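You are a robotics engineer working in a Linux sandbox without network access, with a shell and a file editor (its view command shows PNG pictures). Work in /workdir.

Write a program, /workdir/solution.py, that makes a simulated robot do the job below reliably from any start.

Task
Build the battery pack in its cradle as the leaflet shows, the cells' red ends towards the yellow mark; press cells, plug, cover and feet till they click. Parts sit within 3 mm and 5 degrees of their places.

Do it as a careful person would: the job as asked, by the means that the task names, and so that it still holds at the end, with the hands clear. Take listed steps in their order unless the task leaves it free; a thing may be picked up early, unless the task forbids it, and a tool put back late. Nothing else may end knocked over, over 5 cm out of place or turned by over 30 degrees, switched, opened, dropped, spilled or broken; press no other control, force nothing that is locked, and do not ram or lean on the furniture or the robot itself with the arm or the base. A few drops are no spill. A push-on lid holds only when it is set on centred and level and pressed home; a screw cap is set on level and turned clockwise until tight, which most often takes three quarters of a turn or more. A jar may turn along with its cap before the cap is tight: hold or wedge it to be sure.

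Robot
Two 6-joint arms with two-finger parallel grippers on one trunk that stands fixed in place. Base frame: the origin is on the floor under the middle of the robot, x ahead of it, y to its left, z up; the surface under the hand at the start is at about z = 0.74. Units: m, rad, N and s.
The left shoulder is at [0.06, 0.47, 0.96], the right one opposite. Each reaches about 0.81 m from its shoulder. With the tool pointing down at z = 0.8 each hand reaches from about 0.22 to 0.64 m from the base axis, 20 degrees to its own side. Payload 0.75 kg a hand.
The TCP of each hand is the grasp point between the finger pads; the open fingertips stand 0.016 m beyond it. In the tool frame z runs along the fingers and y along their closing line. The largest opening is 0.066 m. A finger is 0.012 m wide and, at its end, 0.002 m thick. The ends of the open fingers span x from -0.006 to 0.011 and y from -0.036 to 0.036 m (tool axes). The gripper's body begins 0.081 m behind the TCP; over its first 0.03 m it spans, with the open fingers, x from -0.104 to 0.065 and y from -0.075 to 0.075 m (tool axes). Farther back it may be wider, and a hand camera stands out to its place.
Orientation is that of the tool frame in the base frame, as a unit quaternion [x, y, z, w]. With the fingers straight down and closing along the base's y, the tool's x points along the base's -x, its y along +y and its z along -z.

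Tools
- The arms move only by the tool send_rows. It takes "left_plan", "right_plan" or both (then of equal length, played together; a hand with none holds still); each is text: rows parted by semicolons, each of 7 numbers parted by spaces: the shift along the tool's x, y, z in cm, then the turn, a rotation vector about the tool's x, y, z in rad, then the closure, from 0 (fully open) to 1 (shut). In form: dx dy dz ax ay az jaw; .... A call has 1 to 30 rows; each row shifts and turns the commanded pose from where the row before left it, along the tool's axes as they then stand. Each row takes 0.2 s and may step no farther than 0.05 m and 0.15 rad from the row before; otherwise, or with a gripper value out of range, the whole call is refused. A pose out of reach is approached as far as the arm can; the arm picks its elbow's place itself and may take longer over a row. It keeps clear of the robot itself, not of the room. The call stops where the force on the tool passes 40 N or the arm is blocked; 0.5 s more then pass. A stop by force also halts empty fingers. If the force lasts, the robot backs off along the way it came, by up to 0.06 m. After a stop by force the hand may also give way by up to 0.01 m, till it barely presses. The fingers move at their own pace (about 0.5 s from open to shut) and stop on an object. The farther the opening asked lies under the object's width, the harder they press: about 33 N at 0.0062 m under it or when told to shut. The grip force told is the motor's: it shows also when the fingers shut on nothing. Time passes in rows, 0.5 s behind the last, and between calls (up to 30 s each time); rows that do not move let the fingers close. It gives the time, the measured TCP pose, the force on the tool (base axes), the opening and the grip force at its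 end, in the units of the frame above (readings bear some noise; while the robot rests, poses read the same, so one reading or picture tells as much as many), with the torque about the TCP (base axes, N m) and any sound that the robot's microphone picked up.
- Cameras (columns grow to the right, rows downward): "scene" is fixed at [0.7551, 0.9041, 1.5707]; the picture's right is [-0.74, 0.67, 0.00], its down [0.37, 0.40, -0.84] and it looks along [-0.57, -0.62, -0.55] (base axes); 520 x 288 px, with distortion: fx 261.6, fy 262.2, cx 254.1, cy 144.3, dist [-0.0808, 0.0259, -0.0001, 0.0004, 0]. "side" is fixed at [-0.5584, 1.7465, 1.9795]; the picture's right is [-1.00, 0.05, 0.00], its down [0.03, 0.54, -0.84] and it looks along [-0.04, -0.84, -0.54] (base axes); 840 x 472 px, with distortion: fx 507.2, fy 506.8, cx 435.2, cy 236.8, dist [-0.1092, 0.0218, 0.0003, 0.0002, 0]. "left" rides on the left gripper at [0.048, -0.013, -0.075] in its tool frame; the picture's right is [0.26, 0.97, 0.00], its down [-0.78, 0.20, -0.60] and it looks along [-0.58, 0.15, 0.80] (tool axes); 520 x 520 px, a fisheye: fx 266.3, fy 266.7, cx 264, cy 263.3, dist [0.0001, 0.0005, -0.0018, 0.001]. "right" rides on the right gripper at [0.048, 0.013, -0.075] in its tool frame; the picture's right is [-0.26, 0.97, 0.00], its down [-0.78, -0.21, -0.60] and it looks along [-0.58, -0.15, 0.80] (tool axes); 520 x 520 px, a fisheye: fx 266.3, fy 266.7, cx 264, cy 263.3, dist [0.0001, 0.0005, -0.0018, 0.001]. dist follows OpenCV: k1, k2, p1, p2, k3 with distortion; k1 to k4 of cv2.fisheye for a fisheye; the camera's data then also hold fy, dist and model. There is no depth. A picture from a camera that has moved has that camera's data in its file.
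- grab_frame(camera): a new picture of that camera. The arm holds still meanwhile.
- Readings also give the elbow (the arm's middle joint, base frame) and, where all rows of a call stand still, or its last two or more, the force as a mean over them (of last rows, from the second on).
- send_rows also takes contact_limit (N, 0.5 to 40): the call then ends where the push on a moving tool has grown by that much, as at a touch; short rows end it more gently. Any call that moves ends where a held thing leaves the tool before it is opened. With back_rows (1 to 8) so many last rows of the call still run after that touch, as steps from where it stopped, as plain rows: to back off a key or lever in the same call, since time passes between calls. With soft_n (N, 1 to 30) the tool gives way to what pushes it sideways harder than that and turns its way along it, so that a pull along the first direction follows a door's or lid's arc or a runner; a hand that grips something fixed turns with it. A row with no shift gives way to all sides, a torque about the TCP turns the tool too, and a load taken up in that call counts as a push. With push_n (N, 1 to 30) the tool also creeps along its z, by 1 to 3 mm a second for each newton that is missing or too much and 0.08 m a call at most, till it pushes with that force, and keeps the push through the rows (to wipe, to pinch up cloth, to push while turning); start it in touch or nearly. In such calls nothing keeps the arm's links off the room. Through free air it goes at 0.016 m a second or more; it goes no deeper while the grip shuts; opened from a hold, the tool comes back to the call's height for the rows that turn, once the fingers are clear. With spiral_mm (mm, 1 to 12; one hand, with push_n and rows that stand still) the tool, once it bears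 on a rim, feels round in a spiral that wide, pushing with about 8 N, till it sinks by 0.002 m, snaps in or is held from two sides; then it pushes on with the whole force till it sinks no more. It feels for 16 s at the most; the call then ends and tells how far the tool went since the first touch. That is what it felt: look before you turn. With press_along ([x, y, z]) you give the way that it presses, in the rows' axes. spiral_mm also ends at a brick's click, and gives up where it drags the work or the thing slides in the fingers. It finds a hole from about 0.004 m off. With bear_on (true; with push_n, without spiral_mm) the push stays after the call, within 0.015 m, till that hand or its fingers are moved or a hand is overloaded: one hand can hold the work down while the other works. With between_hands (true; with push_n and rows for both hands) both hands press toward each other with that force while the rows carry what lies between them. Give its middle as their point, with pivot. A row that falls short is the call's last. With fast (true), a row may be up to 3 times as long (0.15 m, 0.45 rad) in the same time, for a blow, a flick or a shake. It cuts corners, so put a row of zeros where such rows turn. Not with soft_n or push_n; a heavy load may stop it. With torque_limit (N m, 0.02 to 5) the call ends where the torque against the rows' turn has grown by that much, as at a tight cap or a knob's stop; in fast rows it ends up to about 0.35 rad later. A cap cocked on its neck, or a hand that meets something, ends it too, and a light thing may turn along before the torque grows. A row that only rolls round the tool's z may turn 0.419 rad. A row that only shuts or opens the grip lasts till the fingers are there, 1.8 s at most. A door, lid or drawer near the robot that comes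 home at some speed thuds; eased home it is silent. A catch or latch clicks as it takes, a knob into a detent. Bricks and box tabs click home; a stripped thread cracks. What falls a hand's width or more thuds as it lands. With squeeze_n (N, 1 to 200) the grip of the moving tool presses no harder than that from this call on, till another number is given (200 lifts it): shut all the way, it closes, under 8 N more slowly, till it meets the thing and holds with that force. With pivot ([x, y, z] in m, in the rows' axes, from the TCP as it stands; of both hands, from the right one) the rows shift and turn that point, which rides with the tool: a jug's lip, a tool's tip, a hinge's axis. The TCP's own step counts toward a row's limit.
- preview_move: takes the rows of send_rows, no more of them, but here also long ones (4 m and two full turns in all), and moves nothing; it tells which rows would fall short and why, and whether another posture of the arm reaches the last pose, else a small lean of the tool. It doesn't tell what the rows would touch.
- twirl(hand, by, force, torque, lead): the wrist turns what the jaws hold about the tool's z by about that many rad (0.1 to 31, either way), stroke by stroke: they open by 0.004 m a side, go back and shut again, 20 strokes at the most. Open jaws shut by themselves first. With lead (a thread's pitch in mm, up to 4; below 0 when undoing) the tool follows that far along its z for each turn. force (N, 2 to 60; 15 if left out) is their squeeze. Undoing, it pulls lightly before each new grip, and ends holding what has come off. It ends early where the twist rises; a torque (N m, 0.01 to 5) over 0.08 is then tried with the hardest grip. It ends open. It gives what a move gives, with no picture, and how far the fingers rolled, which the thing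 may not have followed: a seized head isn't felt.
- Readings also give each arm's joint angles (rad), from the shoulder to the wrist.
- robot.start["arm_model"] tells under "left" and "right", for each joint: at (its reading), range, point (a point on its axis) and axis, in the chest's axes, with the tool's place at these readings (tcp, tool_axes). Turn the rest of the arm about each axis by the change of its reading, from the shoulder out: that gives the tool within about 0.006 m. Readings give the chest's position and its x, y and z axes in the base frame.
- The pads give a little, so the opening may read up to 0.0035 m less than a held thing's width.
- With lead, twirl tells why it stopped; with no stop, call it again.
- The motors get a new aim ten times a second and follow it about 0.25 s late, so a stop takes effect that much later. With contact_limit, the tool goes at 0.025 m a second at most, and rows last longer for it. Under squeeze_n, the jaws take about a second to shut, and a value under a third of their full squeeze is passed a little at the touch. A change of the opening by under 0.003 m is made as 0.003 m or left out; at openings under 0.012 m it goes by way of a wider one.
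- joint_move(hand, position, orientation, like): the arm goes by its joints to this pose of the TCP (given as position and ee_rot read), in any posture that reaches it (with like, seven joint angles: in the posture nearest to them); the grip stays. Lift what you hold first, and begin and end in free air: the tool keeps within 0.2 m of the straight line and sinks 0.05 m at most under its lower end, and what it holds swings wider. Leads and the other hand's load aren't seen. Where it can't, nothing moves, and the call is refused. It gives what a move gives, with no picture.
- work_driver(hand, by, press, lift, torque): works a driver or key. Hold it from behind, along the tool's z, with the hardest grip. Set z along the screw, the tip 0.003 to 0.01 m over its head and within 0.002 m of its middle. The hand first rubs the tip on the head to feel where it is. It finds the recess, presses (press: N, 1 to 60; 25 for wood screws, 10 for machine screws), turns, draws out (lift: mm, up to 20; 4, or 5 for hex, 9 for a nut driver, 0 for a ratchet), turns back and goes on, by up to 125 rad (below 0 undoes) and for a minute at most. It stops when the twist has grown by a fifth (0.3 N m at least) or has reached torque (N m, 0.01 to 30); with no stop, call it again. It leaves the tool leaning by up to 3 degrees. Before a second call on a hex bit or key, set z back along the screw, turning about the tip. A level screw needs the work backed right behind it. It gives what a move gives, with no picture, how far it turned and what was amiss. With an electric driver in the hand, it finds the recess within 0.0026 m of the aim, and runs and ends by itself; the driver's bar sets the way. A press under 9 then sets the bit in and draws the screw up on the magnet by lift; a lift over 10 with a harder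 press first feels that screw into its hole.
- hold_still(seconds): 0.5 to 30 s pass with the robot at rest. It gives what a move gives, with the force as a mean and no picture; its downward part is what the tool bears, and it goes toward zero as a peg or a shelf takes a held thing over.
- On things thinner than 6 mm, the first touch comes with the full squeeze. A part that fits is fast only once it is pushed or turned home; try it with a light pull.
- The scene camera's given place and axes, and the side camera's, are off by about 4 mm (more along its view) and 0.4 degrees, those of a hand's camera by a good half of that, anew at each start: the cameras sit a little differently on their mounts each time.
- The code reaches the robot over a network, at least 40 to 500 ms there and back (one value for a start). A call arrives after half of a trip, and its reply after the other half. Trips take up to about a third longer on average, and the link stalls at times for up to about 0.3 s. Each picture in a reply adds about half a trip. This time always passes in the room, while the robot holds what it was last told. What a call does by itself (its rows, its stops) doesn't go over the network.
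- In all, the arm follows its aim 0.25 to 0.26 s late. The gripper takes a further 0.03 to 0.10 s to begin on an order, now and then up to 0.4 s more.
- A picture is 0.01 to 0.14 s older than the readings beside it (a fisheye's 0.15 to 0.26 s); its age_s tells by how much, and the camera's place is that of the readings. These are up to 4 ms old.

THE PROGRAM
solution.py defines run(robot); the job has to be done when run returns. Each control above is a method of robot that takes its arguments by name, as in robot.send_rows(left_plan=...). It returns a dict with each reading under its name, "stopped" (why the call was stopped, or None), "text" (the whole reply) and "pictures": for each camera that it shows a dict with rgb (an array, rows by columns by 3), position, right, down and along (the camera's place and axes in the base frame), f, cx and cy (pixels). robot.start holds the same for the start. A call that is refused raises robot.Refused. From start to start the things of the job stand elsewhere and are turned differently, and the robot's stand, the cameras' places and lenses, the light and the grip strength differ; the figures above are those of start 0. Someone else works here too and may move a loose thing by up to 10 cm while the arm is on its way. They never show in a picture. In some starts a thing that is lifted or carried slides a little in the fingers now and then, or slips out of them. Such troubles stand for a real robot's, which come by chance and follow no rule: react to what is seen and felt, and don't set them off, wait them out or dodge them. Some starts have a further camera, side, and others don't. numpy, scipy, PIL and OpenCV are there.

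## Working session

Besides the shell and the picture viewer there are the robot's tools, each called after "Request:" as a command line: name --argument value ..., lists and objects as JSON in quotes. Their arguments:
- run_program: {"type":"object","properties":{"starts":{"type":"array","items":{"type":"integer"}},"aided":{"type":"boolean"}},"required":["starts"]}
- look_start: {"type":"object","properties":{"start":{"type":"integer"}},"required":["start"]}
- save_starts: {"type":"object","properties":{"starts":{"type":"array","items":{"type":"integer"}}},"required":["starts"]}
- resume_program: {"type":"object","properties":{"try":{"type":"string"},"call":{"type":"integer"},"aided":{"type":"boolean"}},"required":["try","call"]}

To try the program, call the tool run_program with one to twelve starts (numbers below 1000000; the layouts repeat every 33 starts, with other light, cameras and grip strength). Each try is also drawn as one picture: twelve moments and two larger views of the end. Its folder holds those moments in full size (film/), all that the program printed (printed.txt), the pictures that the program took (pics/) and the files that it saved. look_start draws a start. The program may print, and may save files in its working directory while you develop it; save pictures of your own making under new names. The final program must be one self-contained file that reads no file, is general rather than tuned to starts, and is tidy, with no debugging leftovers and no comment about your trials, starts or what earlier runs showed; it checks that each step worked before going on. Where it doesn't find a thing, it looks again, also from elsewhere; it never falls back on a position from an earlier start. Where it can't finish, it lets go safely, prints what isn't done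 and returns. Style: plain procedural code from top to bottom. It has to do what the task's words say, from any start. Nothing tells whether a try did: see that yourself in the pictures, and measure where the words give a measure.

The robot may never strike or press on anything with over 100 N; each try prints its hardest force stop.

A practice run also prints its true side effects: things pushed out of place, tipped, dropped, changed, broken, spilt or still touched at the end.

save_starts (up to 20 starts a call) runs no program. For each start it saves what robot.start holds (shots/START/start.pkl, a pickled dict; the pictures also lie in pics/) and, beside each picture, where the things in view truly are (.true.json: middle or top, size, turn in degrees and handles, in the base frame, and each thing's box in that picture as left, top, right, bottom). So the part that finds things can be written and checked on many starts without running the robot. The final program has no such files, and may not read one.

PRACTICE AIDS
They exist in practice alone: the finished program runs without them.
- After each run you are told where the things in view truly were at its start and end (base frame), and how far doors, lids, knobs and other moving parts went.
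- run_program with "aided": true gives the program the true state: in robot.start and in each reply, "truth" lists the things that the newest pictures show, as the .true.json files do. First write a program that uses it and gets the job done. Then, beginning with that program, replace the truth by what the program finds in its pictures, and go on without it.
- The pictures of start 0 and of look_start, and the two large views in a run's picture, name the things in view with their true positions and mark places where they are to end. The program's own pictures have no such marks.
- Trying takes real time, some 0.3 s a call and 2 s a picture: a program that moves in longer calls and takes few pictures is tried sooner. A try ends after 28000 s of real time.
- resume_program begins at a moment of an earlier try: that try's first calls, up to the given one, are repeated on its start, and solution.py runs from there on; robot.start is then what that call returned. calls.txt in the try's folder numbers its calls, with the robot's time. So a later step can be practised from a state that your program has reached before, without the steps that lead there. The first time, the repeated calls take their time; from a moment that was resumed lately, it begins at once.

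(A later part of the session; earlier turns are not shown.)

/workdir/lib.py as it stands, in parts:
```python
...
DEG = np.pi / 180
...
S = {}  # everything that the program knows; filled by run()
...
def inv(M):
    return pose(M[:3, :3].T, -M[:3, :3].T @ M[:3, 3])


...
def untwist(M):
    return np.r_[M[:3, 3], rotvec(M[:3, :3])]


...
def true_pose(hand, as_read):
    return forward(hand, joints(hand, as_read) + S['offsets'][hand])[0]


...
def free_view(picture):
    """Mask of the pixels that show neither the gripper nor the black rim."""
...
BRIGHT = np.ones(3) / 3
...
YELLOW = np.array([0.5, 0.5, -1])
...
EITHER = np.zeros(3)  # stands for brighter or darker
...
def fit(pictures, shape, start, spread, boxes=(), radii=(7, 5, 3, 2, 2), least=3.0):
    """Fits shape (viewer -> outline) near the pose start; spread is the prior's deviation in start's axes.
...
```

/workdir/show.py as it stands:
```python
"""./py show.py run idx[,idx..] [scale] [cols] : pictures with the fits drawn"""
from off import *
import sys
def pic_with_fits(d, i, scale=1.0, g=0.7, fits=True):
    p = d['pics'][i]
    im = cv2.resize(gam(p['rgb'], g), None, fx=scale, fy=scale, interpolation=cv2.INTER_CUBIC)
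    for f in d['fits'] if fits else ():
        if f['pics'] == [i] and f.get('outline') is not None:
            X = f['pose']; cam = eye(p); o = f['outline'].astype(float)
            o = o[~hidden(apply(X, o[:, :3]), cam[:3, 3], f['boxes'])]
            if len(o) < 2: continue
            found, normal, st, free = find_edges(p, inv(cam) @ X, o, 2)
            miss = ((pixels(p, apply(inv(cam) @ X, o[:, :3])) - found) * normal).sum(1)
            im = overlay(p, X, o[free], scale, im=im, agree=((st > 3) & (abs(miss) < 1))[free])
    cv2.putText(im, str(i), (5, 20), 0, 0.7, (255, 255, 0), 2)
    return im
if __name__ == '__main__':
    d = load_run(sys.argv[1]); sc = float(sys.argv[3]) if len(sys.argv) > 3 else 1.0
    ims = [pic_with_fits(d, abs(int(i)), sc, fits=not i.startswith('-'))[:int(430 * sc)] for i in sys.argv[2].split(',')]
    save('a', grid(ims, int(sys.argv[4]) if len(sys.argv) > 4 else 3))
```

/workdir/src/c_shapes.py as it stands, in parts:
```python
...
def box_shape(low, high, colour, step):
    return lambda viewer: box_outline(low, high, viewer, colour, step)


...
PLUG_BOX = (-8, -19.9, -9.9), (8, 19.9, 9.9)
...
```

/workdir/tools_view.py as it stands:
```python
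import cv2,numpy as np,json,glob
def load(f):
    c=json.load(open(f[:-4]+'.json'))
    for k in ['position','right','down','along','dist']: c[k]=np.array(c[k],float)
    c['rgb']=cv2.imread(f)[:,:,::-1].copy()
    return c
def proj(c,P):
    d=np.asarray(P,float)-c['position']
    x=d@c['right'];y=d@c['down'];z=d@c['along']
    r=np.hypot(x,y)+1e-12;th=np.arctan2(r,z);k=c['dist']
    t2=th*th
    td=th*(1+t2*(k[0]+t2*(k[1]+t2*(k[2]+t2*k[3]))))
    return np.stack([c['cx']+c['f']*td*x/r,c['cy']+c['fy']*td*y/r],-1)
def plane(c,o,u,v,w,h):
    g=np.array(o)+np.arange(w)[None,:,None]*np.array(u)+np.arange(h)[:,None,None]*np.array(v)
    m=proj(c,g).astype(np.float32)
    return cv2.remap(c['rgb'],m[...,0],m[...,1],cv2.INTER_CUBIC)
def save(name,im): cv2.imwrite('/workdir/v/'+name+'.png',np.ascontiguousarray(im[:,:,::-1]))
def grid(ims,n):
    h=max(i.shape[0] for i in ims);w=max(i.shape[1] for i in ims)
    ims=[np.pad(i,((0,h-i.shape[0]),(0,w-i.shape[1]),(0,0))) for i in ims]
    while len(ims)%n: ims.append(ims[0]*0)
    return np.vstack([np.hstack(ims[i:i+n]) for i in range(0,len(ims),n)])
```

```bash
cd /workdir && sed -n 226,262p runs/021_start60/notes.txt | cut -c1-200; ./py show.py runs/021_start60 135,136,142,143,155,156 1.0 3
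```

```text
[763|132] INSPECT True [array([ 1., -0.,  0.])]
[763|132] PLAN plug right spot cost 11.7 lean 0 0 from [ 358.6 -124.   746.8] to [ 465.  -105.   748.2]
[770|133]  track True [-0.6  1.4  0.7  0.   0.   0.1] 98 1.00
[772|133]  settle [0.7 0.8 0.5] [ 0.1 -0.  -0. ]
[772|134]  track True [-0.5  0.3 -0.1  0.   0.   0.1] 95 0.97
[774|134]  settle [-0.2 -0.7 -0.4] [ 0.2 -0.1 -0.1]
[776|134]  settle [0.7 0.8 0.8] [-0.1  0.1 -0.1]
[778|135]  grip True [ 6.4 -2.6 -0.3 -0.2 -0.  -0.9] [(23, 0.43), (23, 0.43), (31, 0.6)] w 18.9
[778|135] TAKE True [-8.8 -3.3  0.3 -7.5  5.4  0.3]
[782|136]  grip True [-3.7  1.  -0.4 -0.1  0.2  9. ] [(28, 0.54), (28, 0.54), (36, 0.68)] w 18.9
[792|137]  track True [-1.  -0.7  0.6  0.2  0.   0. ] 97 0.99
[801|139] INSPECT True [array([ 1.,  0., -0.])]
[801|139] PLAN plug right spot cost 12.0 lean 32 39 from [ 464.1 -109.6  749.8] to [ 435.  -105.   752.5]
[809|140]  track True [-0.9  0.8 -3.  -0.1 -0.   0.1] 98 1.00
[811|140]  settle [-1.3  0.2 -0.8] [-0.2  0.1  0. ]
[811|141]  track True [-0.2 -0.2  0.2 -0.1  0.1  0.3] 79 0.81
[813|141]  settle [0.1 0.5 0.2] [0.1 0.1 0.1]
[815|141]  settle [0.6 0.1 1.3] [-0.1  0.1 -0.1]
[818|142]  grip False [0. 0. 0. 0. 0. 0.] [(22, 0.36), (26, 0.43), (23, 0.38)] w 39.4
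[843|150] SURVEY 1116112
[855|150] TAKE False 
[864|152] INSPECT True [array([ 1.,  0., -0.])]
[864|152] PLAN plug right spot cost 12.0 lean 38 33 from [ 466.9 -110.4  750.1] to [ 450.  -120.   752.4]
[870|153]  track True [-4.   4.9 -0.7  0.1  0.3 -4.9] 97 0.99
[872|153]  settle [ 0.2 -1.1 -1.7] [-0.5  0.1  0.1]
[872|154]  track True [-0.3  0.1  0.2  0.3  0.2  0.2] 89 0.91
[875|154]  settle [ 0.5  0.  -0. ] [ 0.1  0.1 -0.2]
[882|154]  settle [1.7 2.9 7.1] [ 0.3 -0.8  0.6]
[884|155]  grip True [-3.4 -0.  -2.8 -0.1  1.9  0. ] [(0, 0.0), (0, 0.0), (45, 0.7)] w 40.0
[884|155] TAKE True [ 9.3  0.1 -7.1  5.   0.   0.6]
[895|156]  grip True [-0.   0.1 -0.3 -0.6 -0.5 -0. ] [(32, 0.53), (39, 0.62), (16, 0.26)] w 40.0
[904|157]  track True [ 6.5 -0.1 -0.4  0.2  0.   3.2] 68 0.69
```

View /workdir/v/a.png

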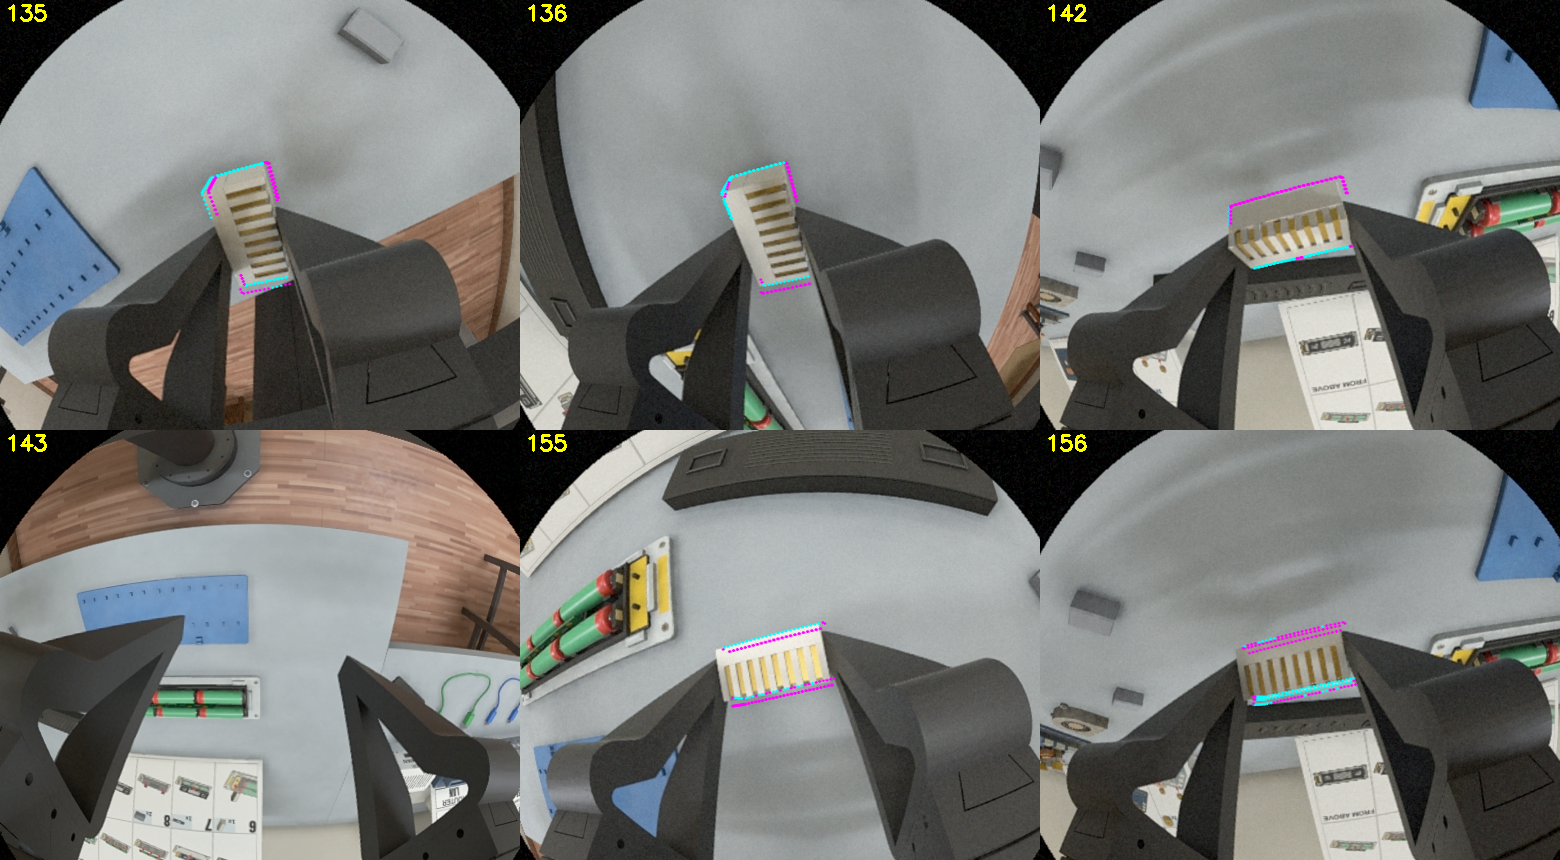

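```bash
cd /workdir && cat > t2.py <<'EOF'
from off import *
D = pickle.load(open('held_plug.pkl', 'rb'))
V = {'bright': BRIGHT, 'either': EITHER, 'yellow': YELLOW, 'c1': YELLOW + BRIGHT / 3, 'c2': np.array([1, 0, -1.]) + BRIGHT / 6}
res = {k: [] for k in V}
for n, c in enumerate(D):
    S.update(c['S'])
    for p in c['pics'][:3]:
        p['smooth'] = cv2.GaussianBlur(p['rgb'].astype(np.float32), (0, 0), 0.7); p['free'] = free_view(p)
        line = f"{n:2} {c['run'][:3]}_{c['run'][9:]:3} {p['index']:3}"
        frame = true_pose(p['hand'], p['tool']); closing = np.abs(c['grip'][1, :3]) > 0.7
        for k, col in V.items():
            spread = np.r_[np.where(closing, 0.0005, 0.0015), np.where(closing, 1 * DEG, 1 * DEG)]
            r = fit([p], box_shape(*PLUG_BOX, col, 1.5), frame @ c['grip'], spread, radii=(9, 7, 5, 3, 2, 2))
            dl = untwist(inv(frame @ c['grip']) @ r['pose']) * 1000
            line += f" | {r['share']:.2f} {dl[0]:4.1f} {dl[1]:4.1f} {dl[2]:4.1f}"
            res[k].append(r['share'])
        if min(res['bright'][-1], res['c1'][-1]) < 0.8: print(line)
for k, v in res.items(): print(k, np.percentile(v, [5, 10, 25, 50]))
print(np.percentile(np.maximum(res['bright'], res['c1']), [5, 10, 25, 50]), np.percentile(np.maximum(res['either'], res['c1']), [5, 10, 25, 50]),  np.percentile(np.maximum(res['bright'], res['yellow']), [5, 10, 25, 50]))
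EOF
./py t2.py
```

```text
 0 019_0    87 | 0.40  0.4  0.0 -0.2 | 0.95  0.4 -0.1 -0.3 | 1.00  0.3 -0.2 -0.4 | 0.68  0.3 -0.0 -0.4 | 0.97  0.3 -0.2 -0.5
 1 019_0    94 | 0.77  0.7 -0.0 -0.1 | 0.82  0.7 -0.0 -0.1 | 0.79  0.7 -0.0 -0.0 | 0.82  0.7 -0.0 -0.0 | 0.85  0.7 -0.0 -0.0
 1 019_0    95 | 0.84  0.6 -0.0  0.1 | 0.85  0.6 -0.0  0.1 | 0.24 -0.8  0.2 -1.3 | 0.60  0.8 -0.1 -0.1 | 0.40  0.7 -0.1  0.0
 1 019_0    96 | 0.84  0.5 -0.0  0.2 | 0.87  0.6 -0.0  0.2 | 0.56 -3.0  0.1  1.8 | 0.74  0.7 -0.2  0.1 | 0.60  0.7 -0.0  0.0
 2 019_11   99 | 0.12  0.2  0.2  0.2 | 0.74  0.4  0.2  0.3 | 0.55  0.7 -0.0  0.7 | 0.54  0.8  0.0  0.9 | 0.56  0.8  0.0  0.9
 3 019_11  107 | 0.88 -1.5  0.0  0.2 | 0.88 -1.5 -0.0  0.2 | 0.28 -1.4 -0.1  0.1 | 0.46 -1.5 -0.0  0.2 | 0.41 -1.5 -0.0  0.2
 3 019_11  108 | 0.88 -1.5 -0.0  0.2 | 0.88 -1.5 -0.0  0.2 | 0.08 -1.0  0.0 -0.6 | 0.51 -1.4 -0.1  0.0 | 0.37 -1.3 -0.2 -0.0
 4 019_12   88 | 0.77 -0.0 -1.4  0.1 | 0.77 -0.0 -1.4  0.1 | 0.91 -0.2 -1.4  0.0 | 0.88 -0.1 -1.4  0.1 | 0.92 -0.1 -1.4  0.1
 4 019_12   89 | 0.69  0.4 -1.5  0.0 | 0.83 -0.0 -1.5  0.0 | 0.83 -0.3 -1.5  0.0 | 0.75  0.1 -1.5  0.0 | 0.94 -0.3 -1.5  0.1
 5 019_12   95 | 0.64  0.1  0.2  0.3 | 0.71  0.0  0.2  0.3 | 0.93  0.4  0.2  0.4 | 0.90  0.2  0.2  0.3 | 0.97  0.3  0.2  0.4
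 6 019_12  103 | 0.84  0.5 -0.2  0.6 | 0.85  0.6 -0.2  0.5 | 0.30 -0.9  0.1 -1.0 | 0.45  0.5 -0.1  0.7 | 0.39  0.4 -0.1  0.7
 6 019_12  104 | 0.84  0.5 -0.1  0.5 | 0.86  0.6 -0.1  0.5 | 0.28 -1.1 -0.0 -0.5 | 0.76  0.7 -0.3  0.4 | 0.58  0.8  0.0  0.3
 8 019_14  107 | 0.75  0.4 -0.0  0.2 | 0.75  0.4 -0.0  0.2 | 0.67  0.5 -0.0  0.1 | 0.86  0.5 -0.1  0.1 | 0.86  0.4 -0.1  0.1
 8 019_14  108 | 0.86  0.4 -0.1  0.2 | 0.86  0.4 -0.1  0.2 | 0.26 -1.4  0.0 -0.9 | 0.49  0.3 -0.1  0.2 | 0.40  0.3 -0.1  0.2
 8 019_14  109 | 0.86  0.3 -0.1  0.2 | 0.86  0.3 -0.1  0.2 | 0.26 -2.6  0.0  0.3 | 0.75  0.5 -0.1 -0.0 | 0.54  0.6 -0.0 -0.1
10 019_15  103 | 0.32  0.6  0.0 -0.3 | 0.93  0.1 -0.2 -1.3 | 1.00  0.1 -0.0 -1.3 | 0.41  0.6 -0.0 -0.3 | 0.83  0.3  0.1 -1.0
11 019_15  110 | 0.76  0.1 -0.1 -0.3 | 0.81  0.1 -0.1 -0.4 | 0.85  0.0 -0.1 -0.3 | 0.81  0.1 -0.1 -0.3 | 0.85  0.1 -0.1 -0.3
11 019_15  111 | 0.85 -0.1  0.0 -0.0 | 0.86 -0.1  0.0 -0.0 | 0.34 -0.5  0.4  0.7 | 0.61 -0.1  0.2  0.1 | 0.42 -0.1  0.2  0.1
12 019_8    84 | 0.05  0.4 -0.0  0.2 | 0.56  0.2  0.4 -0.2 | 0.60  0.6  0.5 -0.4 | 0.62  0.6  0.5 -0.4 | 0.61  0.6  0.5 -0.5
13 019_8    91 | 0.45  1.1 -0.1 -0.2 | 1.00  0.8 -0.5 -1.0 | 1.00  0.9 -0.4 -0.9 | 0.69  1.0 -0.1 -0.5 | 0.95  0.8 -0.2 -0.9
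14 019_8    98 | 0.68 -0.4  0.0  0.2 | 0.68 -0.4 -0.0  0.2 | 1.00 -0.3  0.4  0.3 | 1.00 -0.3  0.4  0.3 | 1.00 -0.3  0.4  0.4
14 019_8    99 | 0.85 -0.2  0.2  0.5 | 0.84 -0.2  0.2  0.5 | 0.23  0.2  0.2  1.1 | 0.43  0.1  0.1  0.8 | 0.28  0.1  0.2  0.9
14 019_8   100 | 0.97 -0.0  0.3  0.7 | 0.97 -0.0  0.3  0.7 | 0.18  0.3  0.2  1.1 | 0.70 -0.1  0.4  0.6 | 0.38 -0.1  0.4  0.7
15 021_35   93 | 0.71 -0.2  0.0  1.5 | 0.87 -0.2  0.0  1.5 | 1.00 -0.1 -0.0  1.7 | 1.00 -0.1 -0.0  1.6 | 1.00 -0.2 -0.0  1.6
16 021_35  100 | 0.68 -0.5  0.1  1.2 | 0.95 -0.5  0.1  1.0 | 0.98 -0.6 -0.0  0.9 | 0.87 -0.5  0.1  1.2 | 1.00 -0.5  0.0  1.1
16 021_35  101 | 0.88 -0.5 -0.1  1.2 | 0.93 -0.4 -0.0  1.4 | 0.08 -0.3 -0.0  0.0 | 0.52 -0.6 -0.0  1.2 | 0.53 -0.5 -0.0  1.4
16 021_35  102 | 0.93 -0.3  0.0  1.5 | 0.93 -0.3  0.0  1.5 | 0.42  1.4  0.1 -0.3 | 0.67 -0.6  0.0  1.1 | 0.42  1.3  0.1 -0.4
17 021_40   85 | 0.78  0.3 -0.2  0.3 | 0.80  0.4 -0.1  0.4 | 1.00  0.4 -0.1  0.5 | 0.98  0.4 -0.1  0.4 | 1.00  0.4 -0.1  0.5
18 021_40   92 | 0.97  0.5 -0.0  0.3 | 0.97  0.5 -0.0  0.3 | 0.33 -1.6 -0.0 -0.2 | 0.53  0.5 -0.0  0.3 | 0.42  0.4  0.0  0.4
18 021_40   93 | 0.90  0.4 -0.0  0.5 | 0.90  0.4 -0.0  0.5 | 0.36 -1.8 -0.1  0.1 | 0.66  0.4 -0.2  0.4 | 0.55  0.6  0.0  0.2
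20 021_43   96 | 0.76 -2.6 -0.0  0.3 | 0.78 -2.6 -0.0  0.2 | 1.00 -2.7 -0.0  0.0 | 0.96 -2.7 -0.0  0.1 | 1.00 -2.7 -0.0  0.0
20 021_43   97 | 0.41  2.4 -0.2 -0.2 | 0.51  2.1 -0.4 -0.9 | 0.46  2.5 -0.3 -0.1 | 0.45  2.5 -0.3 -0.0 | 0.44  2.5 -0.2  0.0
20 021_43   98 | 0.93 -2.4  0.0  0.5 | 0.93 -2.4 -0.0  0.5 | 0.38 -1.4  0.0  0.7 | 0.76 -2.2  0.0  0.8 | 0.72 -1.1  0.1  2.1
21 021_49   90 | 0.45  1.0  0.0 -0.6 | 1.00  0.7 -0.1 -1.3 | 0.83  0.8 -0.1 -1.1 | 0.63  1.0 -0.0 -0.6 | 1.00  0.8 -0.1 -1.1
22 021_49   98 | 0.84  1.1 -0.1  0.6 | 0.86  1.1 -0.1  0.6 | 0.31 -0.4  0.0 -0.6 | 0.31 -0.3  0.1 -0.8 | 0.32 -0.2  0.2 -1.0
22 021_49   99 | 0.84  1.1 -0.1  0.6 | 0.86  1.1 -0.1  0.6 | 0.38 -1.0  0.0  0.2 | 0.72  1.2 -0.1  0.4 | 0.48 -1.0  0.0  0.3
23 021_53   90 | 0.46  0.5  0.1 -0.5 | 1.00 -0.1 -0.3 -1.8 | 1.00  0.1 -0.1 -1.4 | 0.90  0.3  0.1 -1.0 | 1.00  0.1 -0.1 -1.4
24 021_53   97 | 0.62 -0.8  0.1  0.5 | 0.82 -0.8  0.1  0.7 | 1.00 -0.7  0.1  0.8 | 0.92 -0.7  0.1  1.0 | 1.00 -0.7  0.1  0.8
24 021_53   98 | 0.85 -0.6  0.0  1.0 | 0.93 -0.6  0.0  1.1 | 0.21 -0.8  0.1  0.6 | 0.49 -0.6  0.0  1.2 | 0.44 -0.7 -0.1  1.0
24 021_53   99 | 0.92 -0.6  0.1  1.1 | 0.92 -0.6  0.1  1.1 | 0.43  1.5  0.1 -0.4 | 0.68 -0.7  0.1  1.0 | 0.42  1.5  0.1 -0.4
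25 021_54  110 | 0.30  0.5 -0.1  1.2 | 0.51  0.0  0.0  1.5 | 0.89 -0.2  0.2  1.7 | 0.76 -0.0  0.2  1.6 | 0.86 -0.2  0.2  1.7
28 021_54  137 | 0.78 -0.2 -0.1  1.1 | 0.80 -0.1 -0.1  1.1 | 0.78 -0.1 -0.1  1.0 | 0.82 -0.2 -0.1  1.1 | 0.84 -0.2 -0.1  1.1
28 021_54  138 | 0.91 -0.2 -0.1  1.3 | 0.89 -0.2 -0.1  1.2 | 0.32 -0.8  0.1 -1.3 | 0.49 -0.2 -0.1  1.2 | 0.45 -0.2 -0.1  1.2
28 021_54  139 | 0.86 -0.3 -0.1  1.3 | 0.86 -0.3 -0.1  1.3 | 0.30 -1.3 -0.1 -0.6 | 0.78 -0.1 -0.2  1.1 | 0.62 -0.0  0.0  1.0
29 021_60  135 | 0.44  0.5 -1.0 -0.1 | 0.44  0.5 -1.0 -0.1 | 0.36  0.4 -1.0 -0.0 | 0.43  0.5 -1.1 -0.0 | 0.44  0.6 -1.1 -0.1
29 021_60  136 | 0.45  0.5 -1.1 -0.0 | 0.49  0.5 -1.1 -0.0 | 0.38  0.5 -1.1 -0.0 | 0.45  0.5 -1.2 -0.1 | 0.44  0.6 -1.2 -0.1
30 021_60  142 | 0.36  1.2 -0.0 -0.6 | 0.74  0.0 -0.1 -3.4 | 0.41  1.2 -0.0 -0.5 | 0.41  1.2  0.0 -0.6 | 0.41  1.2 -0.0 -0.6
31 021_60  155 | 0.61 -0.6 -0.0 -2.3 | 0.72 -0.8 -0.0 -2.4 | 0.87  0.3 -0.1 -2.1 | 0.72 -0.4 -0.0 -2.2 | 0.79  0.3 -0.0 -2.0
31 021_60  156 | 0.25 -0.1 -0.0 -0.2 | 0.25 -0.1 -0.0 -0.2 | 0.87  0.6 -0.1 -2.1 | 0.90  1.6  0.0 -1.8 | 0.92  1.3 -0.0 -1.9
33 021_63   92 | 0.76 -1.7  0.1  0.3 | 0.93 -1.7  0.0  0.1 | 1.00 -1.8  0.1 -0.1 | 0.94 -1.7  0.1  0.2 | 1.00 -1.8  0.1  0.0
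33 021_63   93 | 0.98 -1.6  0.1  0.4 | 0.98 -1.6  0.1  0.4 | 0.10  0.7 -0.3  0.0 | 0.52 -1.6  0.0  0.5 | 0.46 -1.6  0.0  0.5
bright [0.32 0.44 0.73 0.84]
either [0.51 0.72 0.82 0.88]
yellow [0.21 0.25 0.37 0.82]
c1 [0.43 0.46 0.63 0.84]
c2 [0.39 0.41 0.47 0.86]
[0.45 0.67 0.84 0.9 ] [0.71 0.8  0.86 0.93] [0.54 0.79 0.85 0.91]
```

```bash
cd /workdir && for f in runs/01[5-9]_*/notes.txt runs/02*_*/notes.txt; do awk -v f=$f '/PLAN/{k=$3; t0=$1} /TAKE True/{tk=$1} /left the tool/{print f, k, $1, "prev:", prev} {prev=substr($0,1,60)}' $f; done; ls runs | wc -l; grep -h "left the tool" runs/021*/notes.txt | head -3; grep -c "TAKE True" runs/01[5-9]_*/notes.txt runs/021*/notes.txt | awk -F: '{s+=$2} END{print s, NR}'
```

```text
runs/017_start1/notes.txt cover [618|104] prev: [613|104]  settle [-1.2 -0.7 -1.3] [-0.1  0.3  0.1]
runs/017_start1/notes.txt foot [742|123] prev: [738|123] LOWER in
runs/017_start3/notes.txt shell [203|33] prev: [192|33] TAKE True [70.6  0.1  5.8 78.9  0.2  2.8]
runs/017_start5/notes.txt cell [552|83] prev: [547|83] TAKE True [-0.8 -0.1 -3.7 -9.1 -0.1 -0.6]
runs/017_start8/notes.txt cell [127|18] prev: [123|18]  settle [ 0.9 -0.3  1. ] [ 0.1 -0.1 -0.1]
runs/019_start12/notes.txt cover [660|108] prev: [657|108] TAKE True [-5.5  0.4  3.6  3.3  0.4  3.1]
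runs/019_start15/notes.txt cell [76|13] prev: [73|13]  settle [ 0.3  1.4 -0.5] [ 0.3 -0.1 -0. ]
runs/019_start15/notes.txt cell [403|69] prev: [399|69]  settle [ 1.  -0.3  1. ] [ 0.1 -0.2 -0. ]
runs/019_start15/notes.txt cover [718|119] prev: [714|119]  settle [-1.2 -0.8 -0.5] [-0.2  0.3 -0.3]
runs/021_start46/notes.txt shell [285|45] prev: [283|45]   STOP stopped in row 15 (left hand): the arm was b
runs/021_start54/notes.txt shell [199|29] prev: [196|29] TAKE True [-25.5  -0.1   6.4 -33.8  -0.    3.2]
60
[285|45]   STOP stopped in row 2 (left hand): the held thing left the tool; the commanded pose is now the measured one
[199|29]   STOP stopped in row 5 (left hand): the held thing left the tool; the commanded pose is now the measured one
448 30
```

```bash
cd /workdir && for f in runs/01[5-9]_*/notes.txt runs/02*_*/notes.txt; do grep -B2 -A3 "left the tool" $f | cut -c1-130 | sed "s|^|${f:5:11} |"; done | head -80
```

```text
017_start1/ [612|104]  settle [-1.1  0.5 -0.8] [ 0.1 -0.   0.1]
017_start1/ [613|104]  settle [-1.2 -0.7 -1.3] [-0.1  0.3  0.1]
017_start1/ [618|104]   STOP stopped in row 5 (right hand): the held thing left the tool; the commanded pose is now the measured one
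017_start1/ [648|112] SURVEY 1116112
017_start1/ [656|112] TAKE False 
017_start1/ [656|112] PLAN cover right seat0 cost 1.7 lean 30 29 from [ 439.7 -170.4  740. ] to [492.5  54.3 753.9]
017_start1/ --
017_start1/ [738|123]   push 26 [-0.6  0.4  3.1] 30.6
017_start1/ [738|123] LOWER in
017_start1/ [742|123]   STOP stopped in row 4 (right hand): the held thing left the tool; the commanded pose is now the measured one
017_start1/ [745|124]  station [ 0.   0.1  1.6 -0.  -0.   0. ] [(138, 0.99), (8, 0.67)]
017_start1/ [745|124]  offset [ 0.1 -0.4  6.7  1.   2.2  0. ] 60 1.00
017_start1/ [752|124]  settle [-0.6  0.8 -1.6] [ 0.  -0.   0.1]
017_start3/ [192|33]  grip True [-0.5  0.4  1.3  0.2  0.9 -0.4] [(173, 1.0), (172, 0.99)] w 57.2
017_start3/ [192|33] TAKE True [70.6  0.1  5.8 78.9  0.2  2.8]
017_start3/ [203|33]   STOP stopped in row 16 (right hand): the held thing left the tool; the commanded pose is now the measured one
017_start3/ [222|41] SURVEY 1116112
017_start3/ [235|41] PUT shell False
017_start3/ [235|41] PLAN shell right seat0 cost 2.8 lean 0 0 from [480.  -73.4 746.2] to [539.1 -95.3 747.6]
017_start5/ [547|83]  grip True [ 0.3  0.1  0.9 -0.   0.1 -0.4] [(54, 1.0), (52, 0.96)] w 16.9
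017_start5/ [547|83] TAKE True [-0.8 -0.1 -3.7 -9.1 -0.1 -0.6]
017_start5/ [552|83]   STOP stopped in row 18 (right hand): the held thing left the tool; the commanded pose is now the measured one
017_start5/ [576|91] SURVEY 1116112
017_start5/ [580|91] PUT cell False
017_start5/ [580|91] PLAN cell right seat0 cost 3.6 lean 29 18 from [ 658.3 -128.8  750. ] to [479.  -19.4 758.4]
017_start8/ [120|18]  settle [-0.6  0.6 -1.7] [ 0.3  0.  -0.1]
017_start8/ [123|18]  settle [ 0.9 -0.3  1. ] [ 0.1 -0.1 -0.1]
017_start8/ [127|18]   STOP stopped in row 5 (left hand): the held thing left the tool; the commanded pose is now the measured one
017_start8/ [152|26] SURVEY 1116112
017_start8/ [167|26] TAKE False 
017_start8/ [167|26] PLAN cell left spot cost 2.3 lean 12 11 from [441.1  92.6 754.3] to [645. 300. 749.]
019_start12 [657|108]  grip True [ 0.5 -0.4  0.4  0.1  0.1 -0.2] [(133, 1.0), (132, 1.0)] w 57.0
019_start12 [657|108] TAKE True [-5.5  0.4  3.6  3.3  0.4  3.1]
019_start12 [660|108]   STOP stopped in row 9 (right hand): the held thing left the tool; the commanded pose is now the measured one
019_start12 [681|116] SURVEY 1116112
019_start12 [684|116] PUT cover False
019_start12 [684|116] PLAN cover right seat0 cost 0.5 lean 5 6 from [ 406.6 -155.6  742.5] to [446.9  11.4 753.4]
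019_start15 [70|13]  settle [-0.9 -0.7 -1.4] [-0.1  0.3  0.1]
019_start15 [73|13]  settle [ 0.3  1.4 -0.5] [ 0.3 -0.1 -0. ]
019_start15 [76|13]   STOP stopped in row 4 (right hand): the held thing left the tool; the commanded pose is now the measured one
019_start15 [98|21] SURVEY 1116112
019_start15 [111|21] TAKE False 
019_start15 [111|21] PLAN cell right spot cost 2.9 lean 13 6 from [528.4 -55.4 755.2] to [ 570. -405.  749.]
019_start15 --
019_start15 [397|69]  settle [0.6 0.9 2.4] [ 0.2 -0.2 -0.1]
019_start15 [399|69]  settle [ 1.  -0.3  1. ] [ 0.1 -0.2 -0. ]
019_start15 [403|69]   STOP stopped in row 5 (right hand): the held thing left the tool; the commanded pose is now the measured one
019_start15 [425|77] SURVEY 1116112
019_start15 [433|77] TAKE False 
019_start15 [433|77] PLAN cell right seat0 cost 2.7 lean 27 11 from [437.3  92.  749.3] to [482.3 -38.5 758.3]
019_start15 --
019_start15 [712|119]  settle [0.9 0.4 0.8] [ 0.3 -0.1 -0.1]
019_start15 [714|119]  settle [-1.2 -0.8 -0.5] [-0.2  0.3 -0.3]
019_start15 [718|119]   STOP stopped in row 5 (right hand): the held thing left the tool; the commanded pose is now the measured one
019_start15 [742|127] SURVEY 1116112
019_start15 [752|127] TAKE False 
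019_start15 [752|127] PLAN cover right seat0 cost 0.2 lean 12 11 from [ 442.8 -255.3  739.9] to [495.5 -38.5 753.6]
021_start46 [272|45] TAKE True [-70.7   0.3   6.5 -78.9   0.2   3.4]
021_start46 [283|45]   STOP stopped in row 15 (left hand): the arm was blocked; the commanded pose is now the measured one
021_start46 [285|45]   STOP stopped in row 2 (left hand): the held thing left the tool; the commanded pose is now the measured one
021_start46 [304|53] SURVEY 0103002
021_start46 [319|53] PUT shell False
021_start46 [319|53] PLAN shell right spot cost 6.5 lean 5 6 from [486.  -16.2 742.6] to [ 690. -390.  740.]
021_start54 [196|29]  grip True [ 0.5  0.4  0.1  0.2 -0.2  0.5] [(174, 0.95), (174, 0.95)] w 57.3
021_start54 [196|29] TAKE True [-25.5  -0.1   6.4 -33.8  -0.    3.2]
021_start54 [199|29]   STOP stopped in row 5 (left hand): the held thing left the tool; the commanded pose is now the measured one
021_start54 [222|37] SURVEY 1116112
021_start54 [237|37] PUT shell False
021_start54 [237|37] PLAN shell left seat0 cost 1.9 lean 29 29 from [430.4 144.3 742.5] to [493.7 -45.8 745.6]
```

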